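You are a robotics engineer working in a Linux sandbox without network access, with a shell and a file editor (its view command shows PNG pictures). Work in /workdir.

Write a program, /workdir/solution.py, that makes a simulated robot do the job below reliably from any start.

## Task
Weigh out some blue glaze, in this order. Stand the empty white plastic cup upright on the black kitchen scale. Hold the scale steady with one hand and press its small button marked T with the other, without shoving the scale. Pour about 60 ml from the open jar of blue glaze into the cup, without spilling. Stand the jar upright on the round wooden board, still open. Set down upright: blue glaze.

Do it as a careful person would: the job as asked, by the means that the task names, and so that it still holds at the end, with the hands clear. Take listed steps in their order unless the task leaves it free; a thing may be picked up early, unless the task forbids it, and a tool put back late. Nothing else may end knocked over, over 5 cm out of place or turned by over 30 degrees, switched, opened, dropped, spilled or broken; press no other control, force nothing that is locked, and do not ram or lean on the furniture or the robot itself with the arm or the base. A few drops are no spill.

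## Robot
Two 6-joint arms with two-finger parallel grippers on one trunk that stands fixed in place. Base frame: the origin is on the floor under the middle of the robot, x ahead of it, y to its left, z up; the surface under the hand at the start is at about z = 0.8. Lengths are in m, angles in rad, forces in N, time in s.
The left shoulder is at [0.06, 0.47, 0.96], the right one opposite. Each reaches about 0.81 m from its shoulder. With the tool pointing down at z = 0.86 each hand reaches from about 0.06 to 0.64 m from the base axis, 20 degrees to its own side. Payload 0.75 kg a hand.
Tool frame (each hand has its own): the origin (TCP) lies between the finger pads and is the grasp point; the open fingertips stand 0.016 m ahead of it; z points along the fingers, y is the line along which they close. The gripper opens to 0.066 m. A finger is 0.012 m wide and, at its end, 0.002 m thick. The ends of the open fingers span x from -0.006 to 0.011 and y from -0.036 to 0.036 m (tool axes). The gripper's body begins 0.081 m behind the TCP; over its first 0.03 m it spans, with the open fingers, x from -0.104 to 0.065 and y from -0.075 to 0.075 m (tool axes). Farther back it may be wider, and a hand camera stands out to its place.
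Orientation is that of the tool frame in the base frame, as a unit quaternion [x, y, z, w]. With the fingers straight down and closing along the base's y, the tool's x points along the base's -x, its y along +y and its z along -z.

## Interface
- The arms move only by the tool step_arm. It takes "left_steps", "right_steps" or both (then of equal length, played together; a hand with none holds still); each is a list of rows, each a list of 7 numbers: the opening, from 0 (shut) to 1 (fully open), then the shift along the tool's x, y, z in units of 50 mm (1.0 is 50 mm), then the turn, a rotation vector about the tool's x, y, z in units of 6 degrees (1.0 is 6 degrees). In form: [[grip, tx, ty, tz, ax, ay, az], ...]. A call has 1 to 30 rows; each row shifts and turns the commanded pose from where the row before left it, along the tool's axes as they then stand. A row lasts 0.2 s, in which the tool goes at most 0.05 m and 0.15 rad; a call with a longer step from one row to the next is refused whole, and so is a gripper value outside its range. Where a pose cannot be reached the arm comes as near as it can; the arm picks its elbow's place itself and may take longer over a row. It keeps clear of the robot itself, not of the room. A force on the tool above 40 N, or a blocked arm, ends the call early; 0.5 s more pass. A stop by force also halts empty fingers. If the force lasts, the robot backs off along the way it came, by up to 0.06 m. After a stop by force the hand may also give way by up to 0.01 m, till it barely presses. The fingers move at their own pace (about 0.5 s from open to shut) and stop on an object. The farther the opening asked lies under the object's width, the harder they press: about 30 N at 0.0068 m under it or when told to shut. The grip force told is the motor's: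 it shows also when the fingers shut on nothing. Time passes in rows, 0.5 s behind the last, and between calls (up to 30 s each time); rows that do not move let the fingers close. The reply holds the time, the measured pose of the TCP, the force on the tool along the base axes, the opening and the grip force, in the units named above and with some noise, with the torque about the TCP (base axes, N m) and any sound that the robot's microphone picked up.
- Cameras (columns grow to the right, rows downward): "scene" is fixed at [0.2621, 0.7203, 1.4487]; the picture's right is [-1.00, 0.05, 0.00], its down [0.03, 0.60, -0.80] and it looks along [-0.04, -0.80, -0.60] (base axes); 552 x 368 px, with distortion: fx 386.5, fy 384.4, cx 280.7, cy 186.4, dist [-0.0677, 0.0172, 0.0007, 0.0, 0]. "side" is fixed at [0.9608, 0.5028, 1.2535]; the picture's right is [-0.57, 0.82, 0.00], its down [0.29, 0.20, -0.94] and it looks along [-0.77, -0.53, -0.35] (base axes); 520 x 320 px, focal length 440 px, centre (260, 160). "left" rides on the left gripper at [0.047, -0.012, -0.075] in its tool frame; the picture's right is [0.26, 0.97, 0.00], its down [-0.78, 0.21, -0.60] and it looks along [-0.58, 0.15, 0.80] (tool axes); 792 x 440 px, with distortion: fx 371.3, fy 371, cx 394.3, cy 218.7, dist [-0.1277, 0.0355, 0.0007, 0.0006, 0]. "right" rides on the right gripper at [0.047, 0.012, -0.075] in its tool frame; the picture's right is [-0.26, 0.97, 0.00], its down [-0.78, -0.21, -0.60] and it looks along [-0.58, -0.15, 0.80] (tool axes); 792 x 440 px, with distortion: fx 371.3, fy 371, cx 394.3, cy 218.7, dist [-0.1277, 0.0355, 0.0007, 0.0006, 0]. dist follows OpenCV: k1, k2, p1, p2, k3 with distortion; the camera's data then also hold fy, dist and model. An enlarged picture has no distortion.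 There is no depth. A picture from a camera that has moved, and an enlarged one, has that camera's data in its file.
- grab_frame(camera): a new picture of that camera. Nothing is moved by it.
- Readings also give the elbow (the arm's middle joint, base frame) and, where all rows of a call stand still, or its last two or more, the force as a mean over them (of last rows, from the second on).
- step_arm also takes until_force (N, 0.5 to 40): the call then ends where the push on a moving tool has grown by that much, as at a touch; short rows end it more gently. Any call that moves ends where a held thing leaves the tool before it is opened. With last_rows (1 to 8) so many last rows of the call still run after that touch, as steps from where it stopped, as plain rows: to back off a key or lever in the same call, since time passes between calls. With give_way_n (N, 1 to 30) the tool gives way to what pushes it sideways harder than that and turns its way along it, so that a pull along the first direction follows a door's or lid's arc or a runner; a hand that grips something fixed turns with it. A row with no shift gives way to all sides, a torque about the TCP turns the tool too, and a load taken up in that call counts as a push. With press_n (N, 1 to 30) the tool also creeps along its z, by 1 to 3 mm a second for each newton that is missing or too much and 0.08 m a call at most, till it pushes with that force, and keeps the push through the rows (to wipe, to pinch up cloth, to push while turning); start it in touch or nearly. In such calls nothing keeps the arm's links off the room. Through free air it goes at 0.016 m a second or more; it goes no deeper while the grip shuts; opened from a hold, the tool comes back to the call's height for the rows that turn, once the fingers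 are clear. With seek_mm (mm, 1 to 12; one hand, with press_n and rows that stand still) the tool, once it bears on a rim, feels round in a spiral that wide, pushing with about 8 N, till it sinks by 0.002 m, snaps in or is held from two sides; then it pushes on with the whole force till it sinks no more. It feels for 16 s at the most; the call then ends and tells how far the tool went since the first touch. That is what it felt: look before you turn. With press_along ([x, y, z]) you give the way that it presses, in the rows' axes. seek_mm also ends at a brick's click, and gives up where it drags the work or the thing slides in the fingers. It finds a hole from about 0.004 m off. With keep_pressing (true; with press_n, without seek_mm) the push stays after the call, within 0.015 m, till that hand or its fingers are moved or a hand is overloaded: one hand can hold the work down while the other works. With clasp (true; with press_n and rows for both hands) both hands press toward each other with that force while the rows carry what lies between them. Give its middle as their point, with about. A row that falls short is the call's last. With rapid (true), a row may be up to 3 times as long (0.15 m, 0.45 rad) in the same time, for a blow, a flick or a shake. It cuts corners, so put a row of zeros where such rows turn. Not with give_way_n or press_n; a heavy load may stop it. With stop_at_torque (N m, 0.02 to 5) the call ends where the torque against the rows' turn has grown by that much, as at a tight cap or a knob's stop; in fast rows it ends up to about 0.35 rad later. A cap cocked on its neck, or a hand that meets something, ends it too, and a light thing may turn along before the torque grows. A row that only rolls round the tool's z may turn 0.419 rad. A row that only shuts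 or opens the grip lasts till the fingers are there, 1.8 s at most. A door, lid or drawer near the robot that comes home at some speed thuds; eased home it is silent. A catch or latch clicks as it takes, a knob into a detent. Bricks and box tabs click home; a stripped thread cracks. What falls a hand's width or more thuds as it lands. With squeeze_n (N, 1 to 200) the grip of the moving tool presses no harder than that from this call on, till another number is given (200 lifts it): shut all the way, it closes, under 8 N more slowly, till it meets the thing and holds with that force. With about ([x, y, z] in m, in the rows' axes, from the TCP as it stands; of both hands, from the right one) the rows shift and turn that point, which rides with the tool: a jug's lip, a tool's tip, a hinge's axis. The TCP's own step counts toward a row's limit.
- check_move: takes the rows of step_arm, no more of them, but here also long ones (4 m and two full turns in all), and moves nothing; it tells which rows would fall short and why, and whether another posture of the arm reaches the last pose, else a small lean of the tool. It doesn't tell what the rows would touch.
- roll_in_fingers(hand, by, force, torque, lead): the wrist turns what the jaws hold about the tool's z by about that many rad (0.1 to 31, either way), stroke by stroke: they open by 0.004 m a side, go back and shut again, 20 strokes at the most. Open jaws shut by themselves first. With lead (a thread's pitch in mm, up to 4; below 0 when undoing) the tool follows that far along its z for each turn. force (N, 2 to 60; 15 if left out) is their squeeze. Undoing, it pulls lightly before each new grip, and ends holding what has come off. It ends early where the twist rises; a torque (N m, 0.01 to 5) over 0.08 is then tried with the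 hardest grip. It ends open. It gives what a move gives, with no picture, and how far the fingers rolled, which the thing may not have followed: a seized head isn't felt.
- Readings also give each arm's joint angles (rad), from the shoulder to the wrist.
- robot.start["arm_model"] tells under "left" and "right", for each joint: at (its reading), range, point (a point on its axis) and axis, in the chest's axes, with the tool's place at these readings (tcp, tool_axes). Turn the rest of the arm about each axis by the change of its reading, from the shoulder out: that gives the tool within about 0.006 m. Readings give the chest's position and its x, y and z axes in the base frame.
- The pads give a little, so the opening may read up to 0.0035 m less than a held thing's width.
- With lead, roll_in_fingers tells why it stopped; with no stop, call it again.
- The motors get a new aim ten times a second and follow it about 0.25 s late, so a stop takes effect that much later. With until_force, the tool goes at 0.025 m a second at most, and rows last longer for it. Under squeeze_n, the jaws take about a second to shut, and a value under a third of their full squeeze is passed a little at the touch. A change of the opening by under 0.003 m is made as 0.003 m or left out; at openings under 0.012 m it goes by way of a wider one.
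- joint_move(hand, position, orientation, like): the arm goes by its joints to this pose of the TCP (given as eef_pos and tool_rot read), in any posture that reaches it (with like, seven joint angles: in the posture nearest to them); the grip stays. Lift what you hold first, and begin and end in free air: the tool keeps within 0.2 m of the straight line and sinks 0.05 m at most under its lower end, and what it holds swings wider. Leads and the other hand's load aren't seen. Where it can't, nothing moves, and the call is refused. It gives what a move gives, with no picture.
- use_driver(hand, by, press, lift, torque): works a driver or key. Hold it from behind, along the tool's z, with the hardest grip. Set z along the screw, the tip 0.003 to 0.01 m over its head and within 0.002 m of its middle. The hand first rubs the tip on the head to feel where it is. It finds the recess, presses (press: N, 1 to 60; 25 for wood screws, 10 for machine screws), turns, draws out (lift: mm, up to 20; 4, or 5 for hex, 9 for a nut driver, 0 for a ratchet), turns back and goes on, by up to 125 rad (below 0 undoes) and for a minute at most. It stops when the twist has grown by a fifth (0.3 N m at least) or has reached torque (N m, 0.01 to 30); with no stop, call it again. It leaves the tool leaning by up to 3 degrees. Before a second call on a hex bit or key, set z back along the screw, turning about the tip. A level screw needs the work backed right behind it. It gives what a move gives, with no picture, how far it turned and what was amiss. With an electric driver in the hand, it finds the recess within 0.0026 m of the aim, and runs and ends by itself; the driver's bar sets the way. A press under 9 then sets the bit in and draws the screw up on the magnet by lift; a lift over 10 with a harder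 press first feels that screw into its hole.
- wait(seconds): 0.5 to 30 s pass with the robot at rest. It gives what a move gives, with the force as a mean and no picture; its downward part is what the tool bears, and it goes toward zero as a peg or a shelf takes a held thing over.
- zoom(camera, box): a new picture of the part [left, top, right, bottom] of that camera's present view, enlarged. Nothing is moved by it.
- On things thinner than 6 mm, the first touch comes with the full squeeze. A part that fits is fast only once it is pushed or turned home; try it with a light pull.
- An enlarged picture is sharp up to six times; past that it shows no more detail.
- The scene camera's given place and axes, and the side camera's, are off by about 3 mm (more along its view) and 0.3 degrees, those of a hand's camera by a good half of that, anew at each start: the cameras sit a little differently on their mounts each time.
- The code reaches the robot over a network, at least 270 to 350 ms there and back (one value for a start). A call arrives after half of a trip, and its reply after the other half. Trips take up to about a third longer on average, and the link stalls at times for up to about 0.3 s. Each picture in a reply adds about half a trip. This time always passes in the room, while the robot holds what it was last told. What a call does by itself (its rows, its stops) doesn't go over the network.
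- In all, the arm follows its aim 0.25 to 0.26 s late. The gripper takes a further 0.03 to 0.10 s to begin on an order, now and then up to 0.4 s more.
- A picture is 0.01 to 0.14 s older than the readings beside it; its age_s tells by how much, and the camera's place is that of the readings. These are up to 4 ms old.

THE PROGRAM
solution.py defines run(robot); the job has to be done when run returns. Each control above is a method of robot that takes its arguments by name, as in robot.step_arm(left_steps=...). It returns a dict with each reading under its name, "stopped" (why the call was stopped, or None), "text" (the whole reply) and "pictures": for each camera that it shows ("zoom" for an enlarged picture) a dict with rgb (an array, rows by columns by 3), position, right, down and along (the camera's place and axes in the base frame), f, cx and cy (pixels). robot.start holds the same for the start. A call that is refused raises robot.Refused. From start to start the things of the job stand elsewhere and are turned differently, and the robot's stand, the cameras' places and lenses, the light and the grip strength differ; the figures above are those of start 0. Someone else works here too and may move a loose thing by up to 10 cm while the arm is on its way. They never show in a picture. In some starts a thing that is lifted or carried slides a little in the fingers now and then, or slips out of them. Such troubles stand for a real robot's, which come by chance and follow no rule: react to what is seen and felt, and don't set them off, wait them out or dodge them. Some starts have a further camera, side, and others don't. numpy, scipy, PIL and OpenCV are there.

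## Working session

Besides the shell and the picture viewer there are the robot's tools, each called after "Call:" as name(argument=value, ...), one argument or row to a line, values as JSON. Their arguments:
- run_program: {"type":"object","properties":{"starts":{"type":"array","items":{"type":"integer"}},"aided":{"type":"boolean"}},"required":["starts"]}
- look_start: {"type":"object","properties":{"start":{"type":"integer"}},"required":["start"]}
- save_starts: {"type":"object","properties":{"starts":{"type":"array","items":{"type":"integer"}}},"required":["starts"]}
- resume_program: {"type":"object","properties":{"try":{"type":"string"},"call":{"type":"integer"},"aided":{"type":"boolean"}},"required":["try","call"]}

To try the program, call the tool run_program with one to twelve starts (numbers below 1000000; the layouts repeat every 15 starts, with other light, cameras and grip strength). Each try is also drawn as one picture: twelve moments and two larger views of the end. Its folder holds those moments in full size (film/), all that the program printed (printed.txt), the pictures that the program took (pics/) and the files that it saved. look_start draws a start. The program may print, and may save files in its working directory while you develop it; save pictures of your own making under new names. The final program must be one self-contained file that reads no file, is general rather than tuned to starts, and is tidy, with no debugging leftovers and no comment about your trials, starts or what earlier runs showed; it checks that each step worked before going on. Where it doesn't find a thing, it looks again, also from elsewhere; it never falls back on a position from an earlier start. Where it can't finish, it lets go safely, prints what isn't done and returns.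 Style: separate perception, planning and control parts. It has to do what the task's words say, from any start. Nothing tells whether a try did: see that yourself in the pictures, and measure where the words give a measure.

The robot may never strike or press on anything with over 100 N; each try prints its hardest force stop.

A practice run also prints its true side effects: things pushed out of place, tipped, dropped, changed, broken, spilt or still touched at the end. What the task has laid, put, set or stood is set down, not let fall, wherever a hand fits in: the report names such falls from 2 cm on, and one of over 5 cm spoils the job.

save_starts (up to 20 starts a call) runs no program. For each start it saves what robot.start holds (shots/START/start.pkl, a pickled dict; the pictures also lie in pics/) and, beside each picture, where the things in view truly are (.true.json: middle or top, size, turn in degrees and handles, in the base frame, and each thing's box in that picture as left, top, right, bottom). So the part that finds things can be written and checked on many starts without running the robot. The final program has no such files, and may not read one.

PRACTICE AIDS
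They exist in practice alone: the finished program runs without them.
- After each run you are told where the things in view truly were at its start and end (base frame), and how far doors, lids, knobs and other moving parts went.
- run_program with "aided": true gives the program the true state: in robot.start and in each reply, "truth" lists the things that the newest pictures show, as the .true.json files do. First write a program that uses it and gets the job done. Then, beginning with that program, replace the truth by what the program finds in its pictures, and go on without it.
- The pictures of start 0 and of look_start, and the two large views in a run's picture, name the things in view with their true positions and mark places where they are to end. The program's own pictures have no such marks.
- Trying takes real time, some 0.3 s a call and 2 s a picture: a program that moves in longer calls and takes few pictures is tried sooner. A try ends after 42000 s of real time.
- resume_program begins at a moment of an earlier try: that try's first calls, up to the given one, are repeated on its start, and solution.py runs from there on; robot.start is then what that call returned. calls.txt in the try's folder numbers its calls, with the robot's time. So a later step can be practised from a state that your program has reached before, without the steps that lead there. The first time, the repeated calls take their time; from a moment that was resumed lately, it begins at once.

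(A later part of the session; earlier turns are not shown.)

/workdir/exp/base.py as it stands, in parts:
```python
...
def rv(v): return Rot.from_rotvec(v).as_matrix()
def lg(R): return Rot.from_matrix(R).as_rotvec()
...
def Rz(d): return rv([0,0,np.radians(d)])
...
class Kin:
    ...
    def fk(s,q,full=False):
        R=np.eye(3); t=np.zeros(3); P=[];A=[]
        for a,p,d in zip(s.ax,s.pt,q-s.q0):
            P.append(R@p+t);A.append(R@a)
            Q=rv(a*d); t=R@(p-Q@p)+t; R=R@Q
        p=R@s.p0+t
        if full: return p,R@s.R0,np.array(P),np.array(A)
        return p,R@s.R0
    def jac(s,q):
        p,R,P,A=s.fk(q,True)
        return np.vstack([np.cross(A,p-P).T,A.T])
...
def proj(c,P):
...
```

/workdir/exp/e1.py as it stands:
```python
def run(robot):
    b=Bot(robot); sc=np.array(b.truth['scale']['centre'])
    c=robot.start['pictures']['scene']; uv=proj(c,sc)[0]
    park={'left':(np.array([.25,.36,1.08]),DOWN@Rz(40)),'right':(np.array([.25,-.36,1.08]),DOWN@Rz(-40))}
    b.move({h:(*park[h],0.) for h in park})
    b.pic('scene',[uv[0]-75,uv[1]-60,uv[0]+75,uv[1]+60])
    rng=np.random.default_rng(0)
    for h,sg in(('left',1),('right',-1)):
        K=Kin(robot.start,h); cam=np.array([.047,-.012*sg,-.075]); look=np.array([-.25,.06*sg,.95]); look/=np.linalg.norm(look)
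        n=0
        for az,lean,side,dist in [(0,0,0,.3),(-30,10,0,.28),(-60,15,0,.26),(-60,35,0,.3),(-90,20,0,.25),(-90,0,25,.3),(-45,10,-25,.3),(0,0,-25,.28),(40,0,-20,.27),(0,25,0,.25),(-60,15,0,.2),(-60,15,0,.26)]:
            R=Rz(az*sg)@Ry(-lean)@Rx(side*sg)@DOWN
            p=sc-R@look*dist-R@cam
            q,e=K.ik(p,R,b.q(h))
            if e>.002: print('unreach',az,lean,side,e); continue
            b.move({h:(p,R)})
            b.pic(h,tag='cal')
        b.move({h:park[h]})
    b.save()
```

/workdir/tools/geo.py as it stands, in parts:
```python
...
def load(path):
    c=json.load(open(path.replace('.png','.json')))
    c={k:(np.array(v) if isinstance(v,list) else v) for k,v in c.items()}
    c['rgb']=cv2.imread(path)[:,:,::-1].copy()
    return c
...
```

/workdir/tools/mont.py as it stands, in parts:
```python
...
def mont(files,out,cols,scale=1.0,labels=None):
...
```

View /workdir/view/a.png

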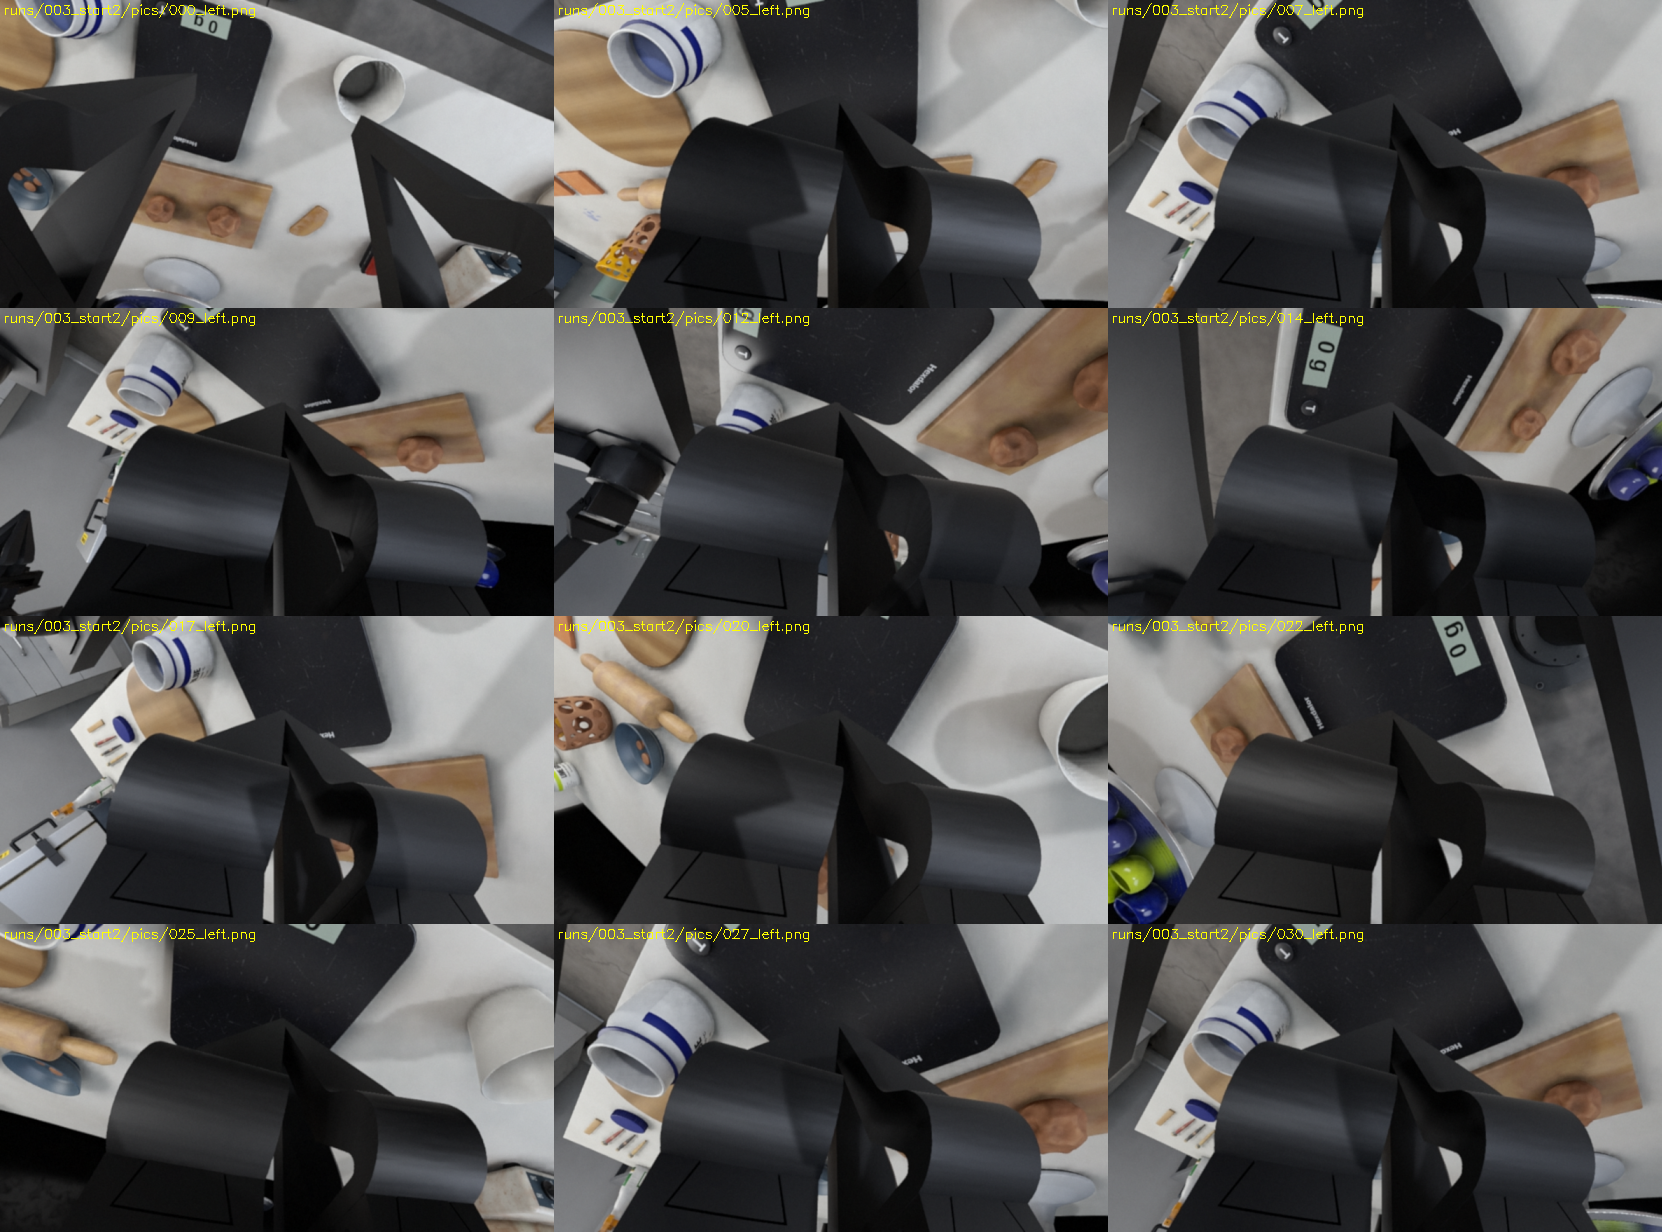

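```bash
cd /workdir; cat > /tmp/a.py <<'E'
exec(open('exp/base.py').read())
L=pickle.load(open('runs/003_start2/log.pkl','rb'))['log']
c=L[0]['pic']; T=L[0]['truth']; sc=np.array(T['scale']['centre']); yaw=np.radians(T['scale']['yaw'])
print(T['scale'],T['scale tare button'])
k=4000
xs=np.arange(-.11,.11,1/k); ys=np.arange(.13,-.13,-1/k); X,Y=np.meshgrid(xs,ys)
P=np.c_[sc[0]+X.ravel()*np.cos(yaw)-Y.ravel()*np.sin(yaw),sc[1]+X.ravel()*np.sin(yaw)+Y.ravel()*np.cos(yaw),np.full(X.size,.818)]
uv=proj(c,P).astype(np.float32).reshape(*X.shape,2)
im=cv2.remap(c['rgb'],uv[...,0],uv[...,1],cv2.INTER_CUBIC)[:,:,::-1].copy()
im=(255*(im/255.)**.7).astype(np.uint8)
cv2.imwrite('view/a.png',im)
E
python3 /tmp/a.py
```

```text
{'name': 'scale', 'centre': [0.373, -0.032, 0.809], 'size': [0.17, 0.22, 0.018], 'yaw': -91.0, 'tilt': 0, 'foot_top_z': [0.8, 0.818]} {'name': 'scale tare button', 'centre': [0.286, -0.085, 0.819], 'handles': [[0.286, -0.085, 0.821]], 'moves': 'slides', 'axis': [0.0, 0.0, -1.0], 'now': -0.0, 'shut_open': [0.0, 0.002]}
```

View /workdir/view/a.png

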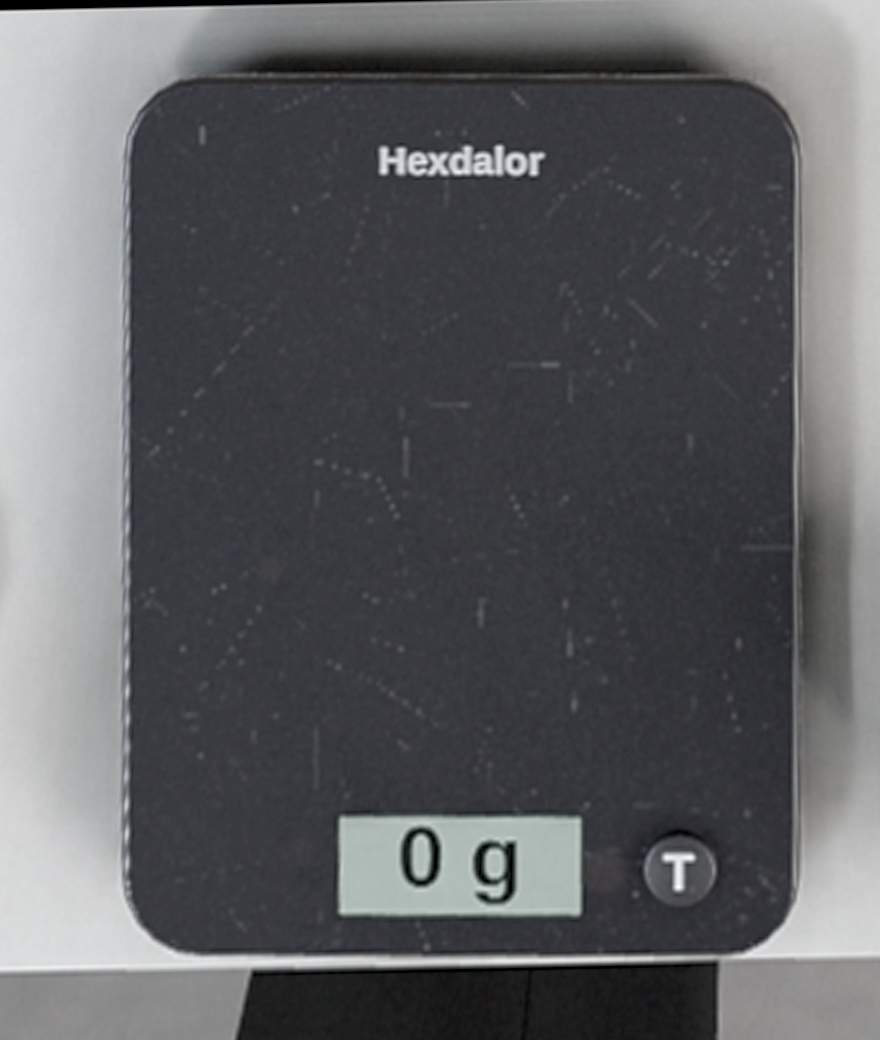

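```bash
cd /workdir; cat > /tmp/a.py <<'E'
exec(open('exp/base.py').read())
import glob
from scipy.optimize import least_squares
from scipy.ndimage import map_coordinates
import sys; sys.path.insert(0,'tools'); from mont import mont
def rrect(w,h,r,cx=0,cy=0,step=.004):
    P=[];N=[]
    for k,(sx,sy) in enumerate([(1,1),(-1,1),(-1,-1),(1,-1)]):
        for a in np.linspace(k*np.pi/2,(k+1)*np.pi/2,max(int(r*1.57/step),0)+2)[1:-1]:
            P.append([sx*(w/2-r)+r*np.cos(a),sy*(h/2-r)+r*np.sin(a)]);N.append([np.cos(a),np.sin(a)])
    m=max(r,.002)
    for s in(1,-1):
        for t in np.arange(-w/2+m,w/2-m,step): P.append([t,s*h/2]);N.append([0,s])
        for t in np.arange(-h/2+m,h/2-m,step): P.append([s*w/2,t]);N.append([s,0])
    return np.array(P)+[cx,cy],np.array(N,float)
def place(P,N,c,yaw,z):
    R=Rz(yaw)[:2,:2]; return np.c_[P@R.T+c[:2],np.full(len(P),z)],np.c_[N@R.T,np.zeros(len(P))]
def ring(c,r,z,n=40):
    a=np.linspace(0,2*np.pi,n,endpoint=False); N=np.c_[np.cos(a),np.sin(a),0*a]; return N*r+[c[0],c[1],z],N
def moved(c,x,piv):
    Q=rv(x[:3]); d=dict(c)
    for k in('right','down','along'): d[k]=Q@c[k]
    d['position']=piv+Q@(c['position']-piv)+x[3:]; return d
res=[];ims=[]
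for run in sys.argv[1:]:
  D=pickle.load(open(run+'/log.pkl','rb')); L=[l for l in D['log'] if l['tag']=='cal']
  for h in('left','right'):
    Ls=[l for l in L if l['cam']==h]
    mx=np.max([l['pic']['rgb'].min(2) for l in Ls],0); std=np.sort([cv2.blur(l['pic']['rgb'].mean(2),(5,5)) for l in Ls],0)[-1]
    fm=(std<125); fm[:95]=0; fm=cv2.dilate(cv2.morphologyEx(fm.astype(np.uint8),cv2.MORPH_OPEN,np.ones((9,9))),np.ones((11,11)))
    for l in Ls:
        c=l['pic']; T=l['truth']; sc=np.array(T['scale']['centre']); yaw=T['scale']['yaw']
        A=[place(*rrect(.17,.22,.018),sc,yaw,.8165),place(*rrect(.0607,.025,0,0,-.087,.002),sc,yaw,.8182),ring(T['wooden bat']['centre'],.115,.808,90)]
        sg=np.concatenate([np.full(len(a[0]),s) for a,s in zip(A,(1,-1,1))]); P=np.vstack([a[0] for a in A]); N=np.vstack([a[1] for a in A])
        g=cv2.GaussianBlur(np.sqrt(c['rgb'][:,:,2].astype(np.float32)+5),(0,0),1)
        piv=np.array(l['read'][h+'_eef_pos'])
        def geo(x):
            d=moved(c,x,piv); uv=proj(d,P); T3=np.cross([0,0,1],N); t=proj(d,P+T3*1e-3)-uv; n=np.c_[t[:,1],-t[:,0]]; n/=np.linalg.norm(n,axis=1)[:,None]
            n*=np.sign(((proj(d,P+N*1e-3)-uv)*n).sum(1))[:,None]
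            Pc=P-d['position']; ok=(uv[:,0]>4)&(uv[:,0]<787)&(uv[:,1]>4)&(uv[:,1]<435)&((Pc@d['along'])/np.linalg.norm(Pc,axis=1)>.55)
            ok[ok]=fm[uv[ok,1].astype(int),uv[ok,0].astype(int)]==0
            return uv,n,ok
        gb=cv2.GaussianBlur(g,(0,0),3); gx=cv2.Sobel(gb,cv2.CV_32F,1,0)/8; gy=cv2.Sobel(gb,cv2.CV_32F,0,1)/8
        def score(x):
            uv,n,ok=geo(x); i=uv[ok].astype(int); v=(gx[i[:,1],i[:,0]]*n[ok,0]+gy[i[:,1],i[:,0]]*n[ok,1])*sg[ok]
            return np.tanh(v/.3).sum()
        rng=np.random.default_rng(0); mu=np.zeros(6); sd=np.r_[[.06]*3,[.005]*3]
        for it in range(7):
            X=mu+sd*rng.normal(size=(500 if it<1 else 150,6)); s=np.array([score(x) for x in X]); B=X[np.argsort(-s)[:10]]; mu=B[0]*.5+B.mean(0)*.5 if it else B[0]; sd=np.maximum(B.std(0)*.5+sd*.35,1e-3)
        x=mu
        for W in(10,6,4,3,3):
            uv,n,ok=geo(x); ts=np.arange(-W,W+.01,.25); S=uv[ok,None]+n[ok,None]*ts[None,:,None]
            v=np.gradient(map_coordinates(g,[S[...,1],S[...,0]],order=1,mode='nearest'),axis=1)*4*sg[ok,None]; j=v.argmax(1); good=(v.max(1)>.4)&(j>0)&(j<len(ts)-1)
            tgt=S[np.arange(len(j)),j][good]; ix=np.where(ok)[0][good]; nn=n[ix]
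            f=lambda x:np.r_[((proj(moved(c,x,piv),P[ix])-tgt)*nn).sum(1),x[:3]/.1,x[3:]/.02]
            o=least_squares(f,x,loss='cauchy',f_scale=.7); x=o.x
        cov=np.linalg.inv(o.jac.T@o.jac); sdv=np.sqrt(np.diag(cov))
        print(run[-8:],h,np.round(np.degrees(x[:3]),1),np.round(x[3:]*1e3,1),'n',len(ix),ok.sum(),'med',np.round(np.median(np.abs(o.fun)),2),'sd',np.round(np.degrees(sdv[:3]).max(),1),np.round(sdv[3:].max()*1e3,1))
        res.append(dict(run=run,h=h,x=x,cov=cov,read=l['read'],n=len(ix),frac=len(ix)/ok.sum(),start=D['start']['arm_model']))
        im=c['rgb'][:,:,::-1].copy(); uv,n,ok=geo(x)
        for p in uv[ok]: cv2.circle(im,tuple(np.round(p).astype(int)),1,(0,0,255),-1)
        ims.append(im)
pickle.dump(res,open('/tmp/cal.pkl','wb')); mont(ims[:24],'view/a.png',4,.5)
E
cp /tmp/a.py tools/calfit.py
sed -i 's/b.move({h:(\*park\[h\],0.) for h in park})/b.move({h:(*park[h],1.) for h in park})/; s/look=np.array(\[-.25,.06\*sg,.95\])/look=np.array([-.4,.1*sg,.9])/; s/^        for az,lean,side,dist in .*/        for az,lean,side,dist in [(0,0,0,.32),(-30,0,0,.32),(-60,0,0,.33),(-60,25,0,.33),(-90,10,0,.3),(-90,0,25,.32),(-45,0,-25,.33),(0,0,-25,.32),(40,0,-20,.3),(0,25,0,.3),(-60,5,0,.22),(-60,0,0,.33),(-150,0,20,.3),(-60,-20,0,.3)]:/' exp/e1.py
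cat >> exp/base.py <<'E'
import builtins
def print(*a):
    with open('out.txt','a') as f: builtins.print(*a,file=f)
E
sed -i "s/^exec(open('exp\/base.py').read())/exec(open('exp\/base.py').read()); del print/" tools/calfit.py
cat exp/base.py exp/e1.py > solution.py
```

```text
(no output)
```

Call:
run_program(
  starts=[2,9,8],
  aided=true,
)

```text
start 2: the program ran to its end; ended at 91 s after 54 calls; force stops 0; side effects: none; picture: runs/004_start2/film.png
truly, at the start (base frame, m): mixing cup middle [0.297, 0.18, 0.838], turned -114.0 degrees; scale pan top [0.391, -0.032, 0.818], turned -91.0 degrees; scale middle [0.373, -0.032, 0.809], turned -91.0 degrees; scale tare button middle [0.286, -0.085, 0.819], slid to -0.0 (shut 0.0, open 0.002); blue glaze jar middle [0.304, -0.183, 0.841], turned 85.0 degrees; wooden bat middle [0.375, -0.36, 0.804], turned -90.0 degrees; rolling pin middle [0.535, -0.34, 0.828], turned -90.0 degrees; large ball of soft clay middle [0.6, 0.06, 0.834]; small ball of soft clay middle [0.61, -0.055, 0.831]; clay board middle [0.605, 0.0, 0.806], turned -88.0 degrees; wooden rib middle [0.58, 0.222, 0.803], turned -20.0 degrees; cut-out clay disc middle [0.63, -0.33, 0.809], turned -90.0 degrees
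truly, at the end (base frame, m): mixing cup middle [0.297, 0.18, 0.838], turned -114.0 degrees; scale pan top [0.391, -0.032, 0.818], turned -91.0 degrees; scale middle [0.373, -0.032, 0.809], turned -91.0 degrees; scale tare button middle [0.286, -0.085, 0.819], slid to -0.0 (shut 0.0, open 0.002); blue glaze jar middle [0.304, -0.183, 0.841], turned 85.0 degrees; wooden bat middle [0.375, -0.36, 0.804], turned -90.0 degrees; blue glaze jar lid middle [0.35, -0.56, 0.807], turned -90.0 degrees; rolling pin middle [0.535, -0.34, 0.828], turned -90.0 degrees; cordless drill middle [0.608, 0.399, 0.893], turned 10.0 degrees
truly, parts that move: scale tare button slides from 0 (shut) to 2 (open) mm: -0 at the start, -0 to -0 on the way, -0 at the end; wheel speed dial turns from 0 (shut) to 240 (open) degrees: 0 at the start, 0 to 0 on the way, 0 at the end; drill trigger slides from 0 (shut) to 8 (open) mm: -0 at the start, -0 to -0 on the way, -0 at the end; drill clutch ring turns from 0 (shut) to 320 (open) degrees: 320.4 at the start, 320.4 to 320.4 on the way, 320.4 at the end; drill direction selector slides from -4 (shut) to 4 (open) mm: 4 at the start, 4 to 4 on the way, 4 at the end

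start 9: the program ran to its end; ended at 92 s after 54 calls; force stops 0; side effects: none; picture: runs/004_start9/film.png
truly, at the start (base frame, m): mixing cup middle [0.305, 0.233, 0.838], turned -141.0 degrees; scale pan top [0.358, 0.05, 0.818], turned -90.0 degrees; scale middle [0.34, 0.05, 0.809], turned -90.0 degrees; scale tare button middle [0.254, -0.005, 0.819], slid to -0.0 (shut 0.0, open 0.002); blue glaze jar middle [0.241, -0.123, 0.841], turned 116.0 degrees; wooden bat middle [0.325, -0.31, 0.804], turned -90.0 degrees; rolling pin middle [0.485, -0.29, 0.828], turned -90.0 degrees; large ball of soft clay middle [0.55, 0.11, 0.834]; small ball of soft clay middle [0.56, -0.005, 0.831]; clay board middle [0.555, 0.05, 0.806], turned -88.0 degrees; wooden rib middle [0.53, 0.273, 0.803], turned -20.0 degrees; cut-out clay disc middle [0.58, -0.28, 0.809], turned -90.0 degrees
truly, at the end (base frame, m): mixing cup middle [0.305, 0.233, 0.838], turned -141.0 degrees; scale pan top [0.358, 0.05, 0.818], turned -90.0 degrees; scale middle [0.34, 0.05, 0.809], turned -90.0 degrees; scale tare button middle [0.254, -0.005, 0.819], slid to -0.0 (shut 0.0, open 0.002); blue glaze jar middle [0.241, -0.123, 0.841], turned 116.0 degrees; wooden bat middle [0.325, -0.31, 0.804], turned -90.0 degrees; blue glaze jar lid middle [0.3, -0.51, 0.807], turned -90.0 degrees; rolling pin middle [0.485, -0.29, 0.828], turned -90.0 degrees; cordless drill middle [0.558, 0.449, 0.893], turned 10.0 degrees; drill trigger middle [0.587, 0.454, 0.915], slid to -0.0 (shut 0.0, open 0.008); drill clutch ring middle [0.613, 0.459, 0.958], turned to 320.4 degrees (shut 0.0, open 320.0); bisque test tile middle [0.47, -0.57, 0.804], turned -90.0 degrees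; wooden rib middle [0.53, 0.273, 0.803], turned -20.0 degrees; cut-out clay disc middle [0.58, -0.28, 0.809], turned -90.0 degrees; drill chuck with its bit middle [0.65, 0.465, 0.958], turned to 0.0 degrees (shut 0.0, open 90.0); stirring stick middle [0.25, -0.71, 0.802], turned -92.0 degrees
truly, parts that move: scale tare button slides from 0 (shut) to 2 (open) mm: -0 at the start, -0 to -0 on the way, -0 at the end; drill trigger slides from 0 (shut) to 8 (open) mm: -0 at the start, -0 to -0 on the way, -0 at the end; drill clutch ring turns from 0 (shut) to 320 (open) degrees: 320.4 at the start, 320.4 to 320.4 on the way, 320.4 at the end; drill chuck with its bit turns from 0 (shut) to 90 (open) degrees: 0 at the start, 0 to 0 on the way, 0 at the end; drill direction selector slides from -4 (shut) to 4 (open) mm: 4 at the start, 4 to 4 on the way, 4 at the end

start 8: the program ran to its end; ended at 90 s after 56 calls; force stops 0; side effects: none; picture: runs/004_start8/film.png
truly, at the start (base frame, m): mixing cup middle [0.326, 0.206, 0.838], turned -89.0 degrees; scale pan top [0.287, -0.025, 0.818], turned 177.0 degrees; scale middle [0.288, -0.007, 0.809], turned 177.0 degrees; scale tare button middle [0.237, 0.081, 0.819], slid to -0.0 (shut 0.0, open 0.002); blue glaze jar middle [0.388, -0.212, 0.841], turned -30.0 degrees; wooden bat middle [0.325, -0.41, 0.804], turned -90.0 degrees; small ball of soft clay middle [0.56, -0.105, 0.831]; wooden rib middle [0.53, 0.172, 0.803], turned -20.0 degrees; large ball of soft clay middle [0.55, 0.01, 0.834]; clay board middle [0.555, -0.05, 0.806], turned -88.0 degrees; drill direction selector middle [0.568, 0.354, 0.932], slid to 0.004 (shut -0.004, open 0.004); rolling pin middle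 [0.485, -0.39, 0.828], turned -90.0 degrees; cordless drill middle [0.558, 0.349, 0.893], turned 10.0 degrees; drill clutch ring middle [0.613, 0.358, 0.958], turned to 320.4 degrees (shut 0.0, open 320.0)
truly, at the end (base frame, m): mixing cup middle [0.326, 0.206, 0.838], turned -89.0 degrees; scale pan top [0.287, -0.025, 0.818], turned 177.0 degrees; scale middle [0.288, -0.007, 0.809], turned 177.0 degrees; scale tare button middle [0.237, 0.081, 0.819], slid to -0.0 (shut 0.0, open 0.002); blue glaze jar middle [0.388, -0.212, 0.841], turned -30.0 degrees; wooden bat middle [0.325, -0.41, 0.804], turned -90.0 degrees; rolling pin middle [0.485, -0.39, 0.828], turned -90.0 degrees; drill direction selector middle [0.568, 0.354, 0.932], slid to 0.004 (shut -0.004, open 0.004); cordless drill middle [0.558, 0.349, 0.893], turned 10.0 degrees; blue glaze jar lid middle [0.3, -0.61, 0.807], turned -90.0 degrees; water bowl middle [0.32, 0.63, 0.831], turned -90.0 degrees; drill trigger middle [0.587, 0.354, 0.915], slid to -0.0 (shut 0.0, open 0.008); cut-out clay disc middle [0.58, -0.38, 0.809], turned -90.0 degrees; wooden rib middle [0.53, 0.172, 0.803], turned -20.0 degrees; scrap dish middle [0.6, -0.38, 0.818], turned -90.0 degrees; cut-out clay disc middle [0.6, -0.36, 0.809], turned -90.0 degrees
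truly, parts that move: scale tare button slides from 0 (shut) to 2 (open) mm: -0 at the start, -0 to -0 on the way, -0 at the end; drill direction selector slides from -4 (shut) to 4 (open) mm: 4 at the start, 4 to 4 on the way, 4 at the end; drill clutch ring turns from 0 (shut) to 320 (open) degrees: 320.4 at the start, 320.4 to 320.4 on the way, 320.4 at the end; drill chuck with its bit turns from 0 (shut) to 90 (open) degrees: 0 at the start, 0 to 0 on the way, 0 at the end; wheel speed dial turns from 0 (shut) to 240 (open) degrees: 0 at the start, 0 to 0 on the way, 0 at the end; drill trigger slides from 0 (shut) to 8 (open) mm: -0 at the start, -0 to -0 on the way, -0 at the end
```

```bash
cd /workdir; time python3 tools/calfit.py runs/004_start2 runs/004_start9 runs/004_start8
```

```text
4_start2 left [-2.7  4.3  2.9] [-4.8  1.3  5.2] n 259 260 med 0.28 sd 0.2 0.7
4_start2 left [-3.1  4.1  3.3] [-4.8  1.4  5.3] n 243 254 med 0.24 sd 0.2 0.7
4_start2 left [-3.5  4.4  6. ] [-4.2  2.1  2.9] n 252 264 med 0.27 sd 0.1 0.8
4_start2 left [-4.   3.8  4.5] [-4.   1.   6.7] n 243 275 med 0.24 sd 0.1 0.6
4_start2 left [-2.8  4.7  4.9] [-7.1  6.1 -3.6] n 305 329 med 0.25 sd 0.1 0.5
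4_start2 left [-4.4  4.4  3.5] [ 2.8  4.3 13.2] n 244 244 med 0.25 sd 0.2 1.1
4_start2 left [-3.5  4.8  5. ] [-0.6  1.3 10.2] n 274 289 med 0.25 sd 0.1 0.5
4_start2 left [-2.7  5.3  4. ] [-2.5  1.5  3.9] n 204 206 med 0.26 sd 0.5 2.0
4_start2 left [-2.1  5.6  4.3] [-1.2  3.9 -2.6] n 182 223 med 0.25 sd 0.2 0.7
4_start2 left [-3.4  4.3  4.8] [-2.9  2.3  4.5] n 209 220 med 0.25 sd 0.1 0.3
4_start2 left [-3.1  4.1  3.3] [-4.7  1.5  5.2] n 246 256 med 0.25 sd 0.2 0.7
4_start2 left [-4.8  3.8  5.3] [-2.   6.8  6.9] n 166 227 med 0.28 sd 0.2 1.3
4_start2 right [-2.3 -3.   0.6] [-0.8  3.5  4.6] n 187 208 med 0.24 sd 0.2 0.5
4_start2 right [-2.3 -2.7  1. ] [-0.3  2.5  5.1] n 235 246 med 0.23 sd 0.2 0.5
4_start2 right [-2.4 -2.5  1. ] [-0.7  1.1  4.9] n 195 197 med 0.24 sd 0.3 1.2
4_start2 right [-2.9 -2.4  2.2] [-3.6  2.4  3.6] n 163 166 med 0.31 sd 0.2 1.5
4_start2 right [-2.9 -1.9  1.8] [-1.1 -0.5  3.2] n 147 163 med 0.26 sd 0.3 1.4
4_start2 right [-1.6 -3.   1.7] [-0.8  3.2  7.2] n 160 166 med 0.26 sd 0.2 1.0
4_start2 right [-3.  -1.7  1.7] [-1.3 -1.1  0.6] n 213 226 med 0.26 sd 0.3 1.2
4_start2 right [-2.7 -2.   2. ] [-1.4  0.7  2.6] n 215 222 med 0.25 sd 0.2 0.5
4_start2 right [-2.3 -3.   1.4] [-1.   3.3  5. ] n 240 245 med 0.25 sd 0.2 0.6
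4_start2 right [-1.3 -3.6  1.6] [-2.6  6.   7.4] n 182 213 med 0.24 sd 0.1 0.4
4_start2 right [-2.7 -2.3  2. ] [-1.1  1.8  4.7] n 167 167 med 0.26 sd 0.2 0.5
4_start2 right [-2.4 -2.5  1.2] [-0.   0.7  4.7] n 175 179 med 0.25 sd 0.3 1.1
4_start2 right [-3.3 -1.8  1.9] [-2.4  0.2  3.3] n 204 220 med 0.24 sd 0.2 1.2
4_start9 left [-2.1  7.3  0.6] [0.5 9.8 5. ] n 260 268 med 0.25 sd 0.3 1.2
4_start9 left [-2.3  7.2  1.2] [-0.3  8.   4.7] n 222 222 med 0.27 sd 0.2 0.7
4_start9 left [-3.   6.7  1.1] [-2.2  5.8  3.8] n 252 264 med 0.26 sd 0.2 0.8
4_start9 left [-2.9  5.4  3.7] [-0.3  3.  -0.9] n 256 267 med 0.28 sd 0.1 0.8
4_start9 left [-4.3  5.4  2.2] [-1.2  1.5  5.6] n 270 309 med 0.26 sd 0.1 0.6
4_start9 left [-0.3  6.7  3.9] [-2.1 13.4 -6.9] n 306 333 med 0.26 sd 0.1 0.5
4_start9 left [-6.3  5.2  1. ] [ 6.6  4.6 13.9] n 239 245 med 0.25 sd 0.2 1.1
4_start9 left [-3.8  5.8  2.4] [2.6 4.9 7.8] n 278 292 med 0.25 sd 0.1 0.6
4_start9 left [-0.9  6.9  2.5] [ 1.7 10.8 -1. ] n 179 179 med 0.25 sd 0.5 1.7
4_start9 left [-2.1  3.9  2.2] [-7.3 26.6 -5.4] n 137 225 med 0.24 sd 0.2 0.6
4_start9 left [-2.8  6.3  3.3] [1.  6.3 2.7] n 204 228 med 0.23 sd 0.1 0.3
4_start9 left [-3.   6.8  1.4] [-1.8  5.7  4. ] n 243 256 med 0.26 sd 0.2 0.8
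4_start9 left [-5.2  4.6  3.6] [-3.5  7.4  3.8] n 167 222 med 0.5 sd 0.3 1.9
4_start9 right [-1.2 -0.   0.9] [ 2.5 -2.1  0.6] n 225 231 med 0.25 sd 0.2 0.7
4_start9 right [-0.9 -0.3  1. ] [ 1.7 -2.2 -1.3] n 182 182 med 0.22 sd 0.3 1.1
4_start9 right [-0.1 -2.3 -0. ] [ -3.6   2.4 -10.7] n 132 137 med 0.36 sd 0.4 2.5
4_start9 right [-1.2 -0.4  1.3] [ 1.6  0.4 -1.2] n 153 174 med 0.26 sd 0.3 1.2
4_start9 right [-1.2 -0.6  0.8] [3.2 0.1 0.7] n 177 178 med 0.26 sd 0.2 1.1
4_start9 right [-0.8 -0.3  1.4] [ 0.8 -1.7 -2.3] n 208 210 med 0.25 sd 0.2 1.1
4_start9 right [-1.1 -0.5  1.4] [ 0.1 -2.6 -2.4] n 230 242 med 0.23 sd 0.1 0.5
4_start9 right [-1.1 -0.8  1.1] [-0.6 -3.4 -2. ] n 230 236 med 0.26 sd 0.2 0.6
4_start9 right [-1.1 -0.6  0.8] [ 1.3 -3.5  0.8] n 210 249 med 0.25 sd 0.1 0.4
4_start9 right [-1.3 -0.3  1.2] [ 2.6 -1.  -0.8] n 167 167 med 0.26 sd 0.2 0.6
4_start9 right [-0.8 -0.4  1. ] [ 2.1 -2.2 -1.7] n 174 174 med 0.24 sd 0.3 1.1
4_start9 right [-1.4 -0.6  1.3] [-1.4  2.7 -0.2] n 182 194 med 0.26 sd 0.3 1.5
4_start8 left [-1.   1.2 -1.2] [4.3 8.4 5.8] n 203 213 med 0.24 sd 0.2 0.8
4_start8 left [-0.2  1.3 -0.9] [4.5 4.8 5.3] n 210 220 med 0.25 sd 0.3 0.9
4_start8 left [-0.4  0.7 -1. ] [3.6 5.4 3.1] n 272 285 med 0.26 sd 0.2 0.9
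4_start8 left [-0.1  0.1 -0.2] [ 3.5  4.3 -0.6] n 215 235 med 0.27 sd 0.2 0.7
4_start8 left [-0.4  0.3 -0.8] [3.1 5.3 1.6] n 268 325 med 0.26 sd 0.2 0.7
4_start8 left [ 0.2  0.8 -0.7] [4.7 5.8 2.4] n 274 313 med 0.26 sd 0.2 0.6
4_start8 left [-1.  -0.2 -1.1] [1.7 5.9 1.7] n 239 255 med 0.26 sd 0.3 1.1
4_start8 left [-0.2  0.4 -0.6] [2.3 5.1 2.3] n 216 236 med 0.24 sd 0.2 0.5
4_start8 left [-0.3  0.8 -0.9] [2.5 6.1 3.7] n 195 197 med 0.23 sd 0.3 1.6
4_start8 left [ 0.5  1.2 -0.8] [4.2 5.  4.4] n 186 199 med 0.33 sd 0.2 1.2
4_start8 left [-0.3  0.5 -0.8] [2.6 4.8 2.4] n 206 228 med 0.27 sd 0.2 0.4
4_start8 left [-0.4  0.7 -1. ] [3.4 5.7 3.2] n 249 262 med 0.26 sd 0.2 0.9
4_start8 left [-0.2 -0.2 -0.9] [2.2 3.9 3.6] n 175 235 med 0.24 sd 0.4 1.4
4_start8 right [-1.2  5.2  4. ] [ 2.4 -5.4  6.8] n 212 227 med 0.27 sd 0.3 1.1
4_start8 right [-0.8  5.8  3.7] [ 2.2 -6.4  8.9] n 236 241 med 0.25 sd 0.3 0.9
4_start8 right [-0.5  4.3  3.2] [-5.7 -5.7  8.4] n 222 233 med 0.25 sd 0.3 1.5
4_start8 right [-1.8  2.5  1. ] [-4.4 -8.1  3. ] n 213 215 med 0.25 sd 0.2 1.3
4_start8 right [0.4 3.2 2.6] [-5.3 -5.7  7.6] n 170 178 med 0.27 sd 0.3 1.4
4_start8 right [-3.1  4.7  1.5] [  2.  -14.7   0.5] n 239 243 med 0.25 sd 0.2 1.3
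4_start8 right [2.7 2.9 3.1] [-2.5 -2.5 15.4] n 160 172 med 0.24 sd 0.6 2.6
4_start8 right [1.2 2.9 3. ] [  1.1 -10.    5.3] n 185 208 med 0.27 sd 0.3 1.0
4_start8 right [-2.3  3.6  2.4] [ 3.4 -8.4  2.4] n 221 231 med 0.28 sd 0.3 0.9
4_start8 right [-4.8  5.1  0.7] [ 6.7 -6.6  2.1] n 176 192 med 0.49 sd 0.2 0.7
4_start8 right [-0.6  4.   1.8] [-3.1 -7.1  6.1] n 193 193 med 0.25 sd 0.2 0.6
4_start8 right [-0.3  4.7  3.1] [-5.1 -6.7  8.3] n 229 239 med 0.26 sd 0.3 1.4
4_start8 right [0.1 2.1 2.2] [ -4. -10.   6.] n 143 178 med 0.26 sd 0.4 2.0
real	0m26.317s
user	0m26.105s
sys	0m0.371s
```

View /workdir/view/a.png

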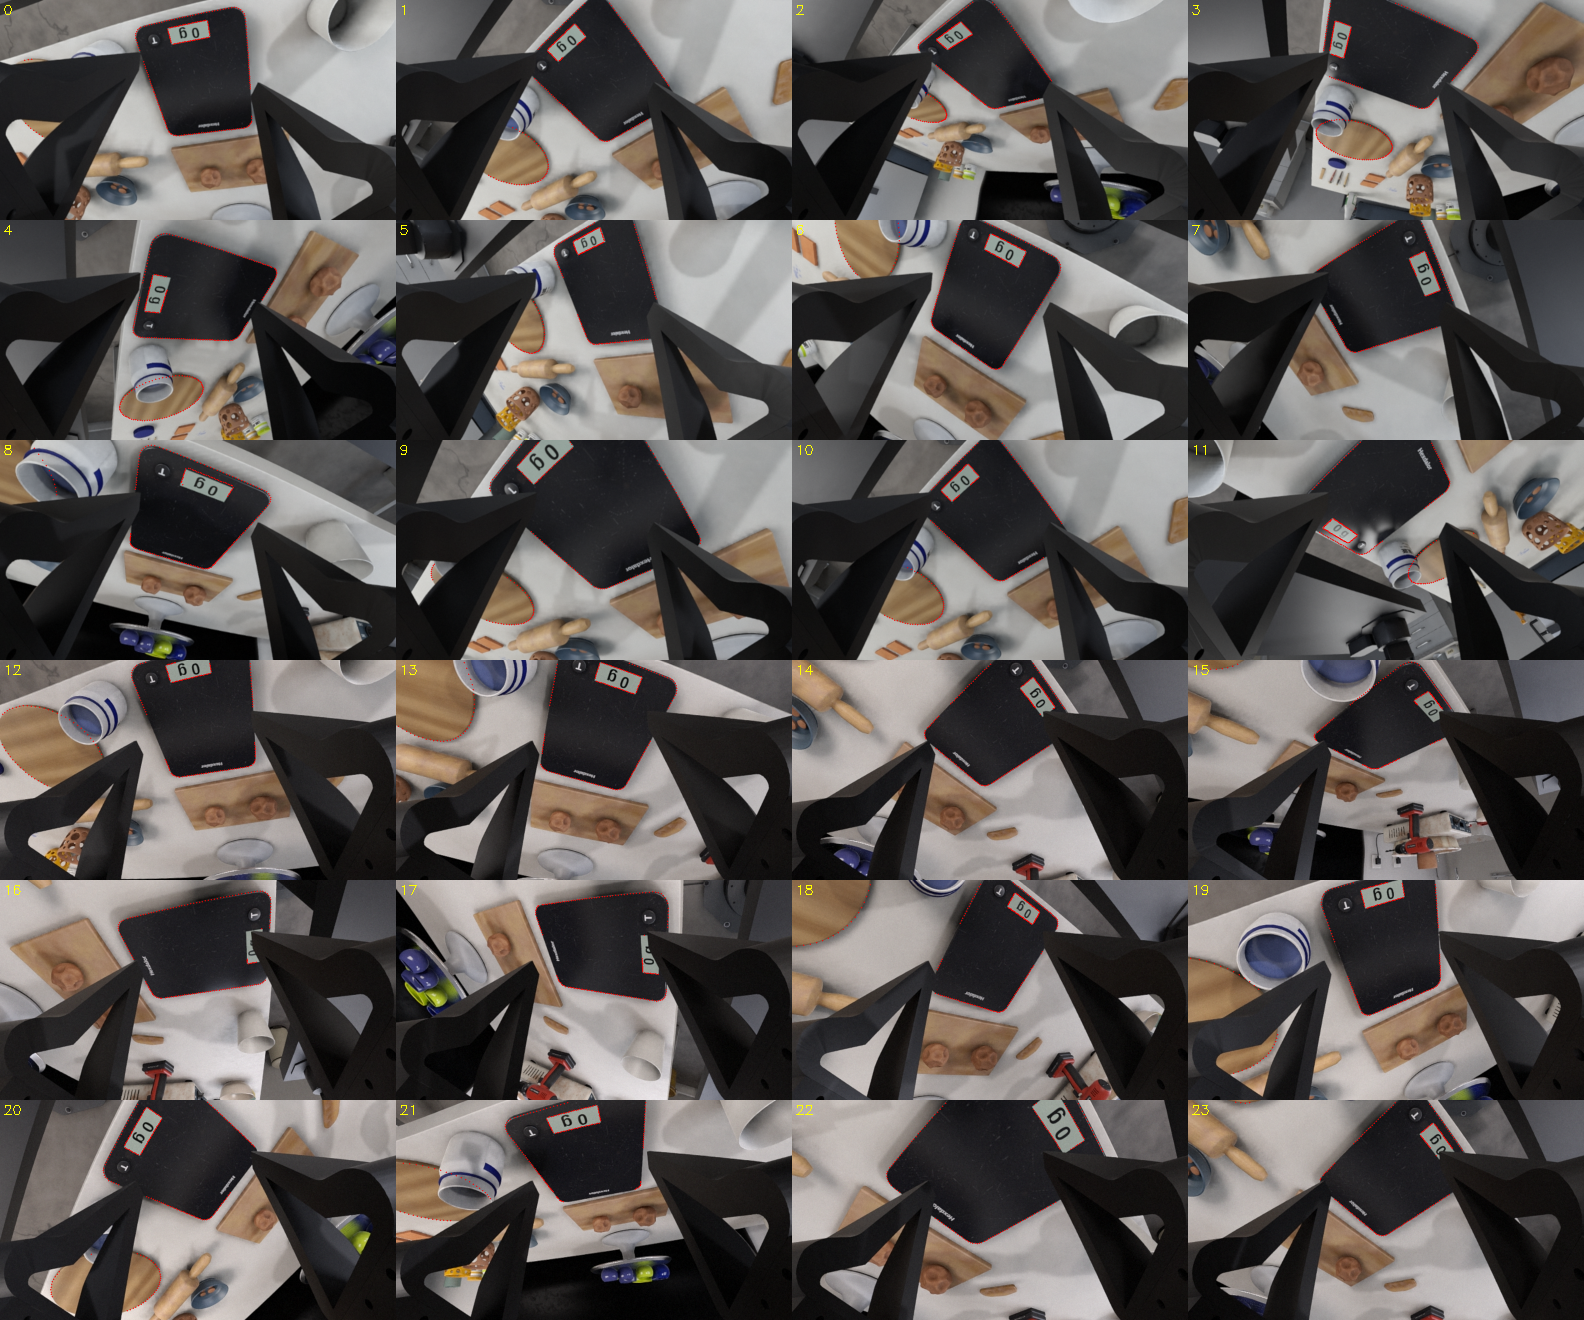

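```bash
cd /workdir; cat > /tmp/b.py <<'E'
exec(open('exp/base.py').read()); del print
from scipy.optimize import least_squares
res=pickle.load(open('/tmp/cal.pkl','rb'))
for run in sorted({r['run'] for r in res}):
  st=pickle.load(open(run+'/log.pkl','rb'))['start']
  for h in('left','right'):
    K=Kin(st,h); Rs=[r for r in res if r['run']==run and r['h']==h and r['frac']>.8]
    for mode in('joints','joints+base','joints+base+cam'):
        def pred(x,r):
            q=np.array(r['read'][h+'_joint angles'])[K.ix]; p0,R0=K.fk(q); p,R=K.fk(q+x[:6])
            if 'base' in mode: p=p+x[6:9]
            if 'cam' in mode: p=p+R@x[9:12]; R=R@rv(x[12:15])
            return np.r_[lg(R@R0.T),p-p0]
        def f(x):
            o=[]
            for r in Rs:
                W=np.linalg.cholesky(np.linalg.inv(r['cov']+np.diag([.003**2]*3+[.0007**2]*3))).T
                o.append(W@(pred(x,r)-r['x']))
            return np.r_[np.concatenate(o),x[:6]/.05,x[6:9]/.02,x[9:12]/.002,x[12:]/.004]
        o=least_squares(f,np.zeros(15),loss='soft_l1'); E=np.array([pred(o.x,r)-r['x'] for r in Rs])
        print(run[-8:],h,mode,'dq',np.round(np.degrees(o.x[:6]),1),np.round(o.x[6:12]*1e3,1),'res deg',np.round(np.degrees(E[:,:3]).std(0),2),'mm',np.round(np.sqrt((E[:,3:]**2).mean(0))*1e3,1))
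    fkerr=[K.fk(np.array(r['read'][h+'_joint angles'])[K.ix])[0]-r['read'][h+'_eef_pos'] for r in Rs]
    print('   fk vs read mm',np.round(np.abs(fkerr).max(0)*1e3,1))
E
python3 /tmp/b.py
```

```text
4_start2 left joints dq [-1.8 -1.3  1.3  5.4 -0.6  2.3] [0. 0. 0. 0. 0. 0.] res deg [0.26 0.28 0.18] mm [1.8 1.9 0.8]
4_start2 left joints+base dq [-2.6 -0.6  0.3  5.4 -0.4  1.5] [-8.2 -0.4  0.7  0.   0.   0. ] res deg [0.16 0.3  0.15] mm [1.7 1.2 0.6]
4_start2 left joints+base+cam dq [-2.6 -0.7  0.3  5.5 -0.4  1.5] [-7.6 -0.3 -0.9  0.4 -0.6 -0.8] res deg [0.18 0.28 0.13] mm [1.6 1.1 0.5]
   fk vs read mm [0.5 0.6 1. ]
4_start2 right joints dq [ 1.5  0.4 -1.4 -3.5  1.6  0.3] [0. 0. 0. 0. 0. 0.] res deg [0.21 0.13 0.19] mm [1.4 1.7 1. ]
4_start2 right joints+base dq [ 0.6  0.6 -0.3 -3.5  0.4 -0.5] [-6.3  5.   7.6  0.   0.   0. ] res deg [0.17 0.15 0.09] mm [1.  0.8 1. ]
4_start2 right joints+base+cam dq [ 0.9  0.4 -0.4 -3.4  0.8 -0.2] [-2.1  4.4  1.4  0.8  1.  -4.4] res deg [0.16 0.11 0.05] mm [0.5 0.7 0.7]
   fk vs read mm [0.5 0.6 0.7]
4_start8 left joints dq [-0.8 -0.9  0.7  0.7  0.1 -1.8] [0. 0. 0. 0. 0. 0.] res deg [0.26 0.26 0.15] mm [1.2 1.3 1.2]
4_start8 left joints+base dq [ 0.1 -0.9  0.5  0.7  0.2 -0.9] [ 7.1  3.1 -1.   0.   0.   0. ] res deg [0.25 0.3  0.15] mm [0.8 1.3 1.2]
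4_start8 left joints+base+cam dq [-0.3 -1.2  0.8  0.8  0.1 -1.2] [ 4.5  0.6 -1.8  0.4  1.2 -0.3] res deg [0.23 0.18 0.14] mm [0.7 1.2 1. ]
   fk vs read mm [0.7 0.4 0.9]
4_start8 right joints dq [-2.2 -0.3 -0.7  4.4  3.2 -5.6] [0. 0. 0. 0. 0. 0.] res deg [0.48 0.51 0.37] mm [2.3 2.9 1.2]
4_start8 right joints+base dq [-2.2 -0.   0.6  4.4  1.8 -5.7] [ 0.1  1.6 10.1  0.   0.   0. ] res deg [0.5  0.52 0.33] mm [2.2 2.3 0.9]
4_start8 right joints+base+cam dq [-2.  -0.3  0.7  4.4  1.7 -5.4] [ 2.3 -0.3  7.7 -0.3  2.5 -0.6] res deg [0.45 0.33 0.3 ] mm [1.8 2.  1.2]
   fk vs read mm [0.5 0.5 0.7]
4_start9 left joints dq [-3.6 -0.4  0.1  7.2  1.7 -2.5] [0. 0. 0. 0. 0. 0.] res deg [0.19 0.33 0.14] mm [1.7 1.6 0.7]
4_start9 left joints+base dq [-2.5 -0.4 -0.4  7.2  2.  -1.4] [ 6.   5.1 -3.   0.   0.   0. ] res deg [0.2  0.28 0.11] mm [1.4 1.5 0.7]
4_start9 left joints+base+cam dq [-2.7 -0.7 -0.1  7.3  2.  -1.6] [ 4.5  3.8 -4.  -1.2  1.1 -0.7] res deg [0.2  0.27 0.1 ] mm [1.3 1.4 0.7]
   fk vs read mm [0.3 0.4 0.6]
4_start9 right joints dq [ 0.1  0.5 -0.6 -0.8  0.9 -1. ] [0. 0. 0. 0. 0. 0.] res deg [0.34 0.46 0.36] mm [1.9 1.8 3. ]
4_start9 right joints+base dq [ 0.8  0.2 -0.2 -0.8  0.9 -0.3] [ 6.8 -1.3 -0.7  0.   0.   0. ] res deg [0.34 0.52 0.37] mm [2.2 1.7 2.8]
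4_start9 right joints+base+cam dq [ 0.1  0.1 -0.1 -0.8  0.8 -1. ] [-0.9  1.6  0.4 -1.2 -2.5  0.6] res deg [0.36 0.45 0.36] mm [1.7 1.  2.9]
   fk vs read mm [0.6 0.2 0.7]
```

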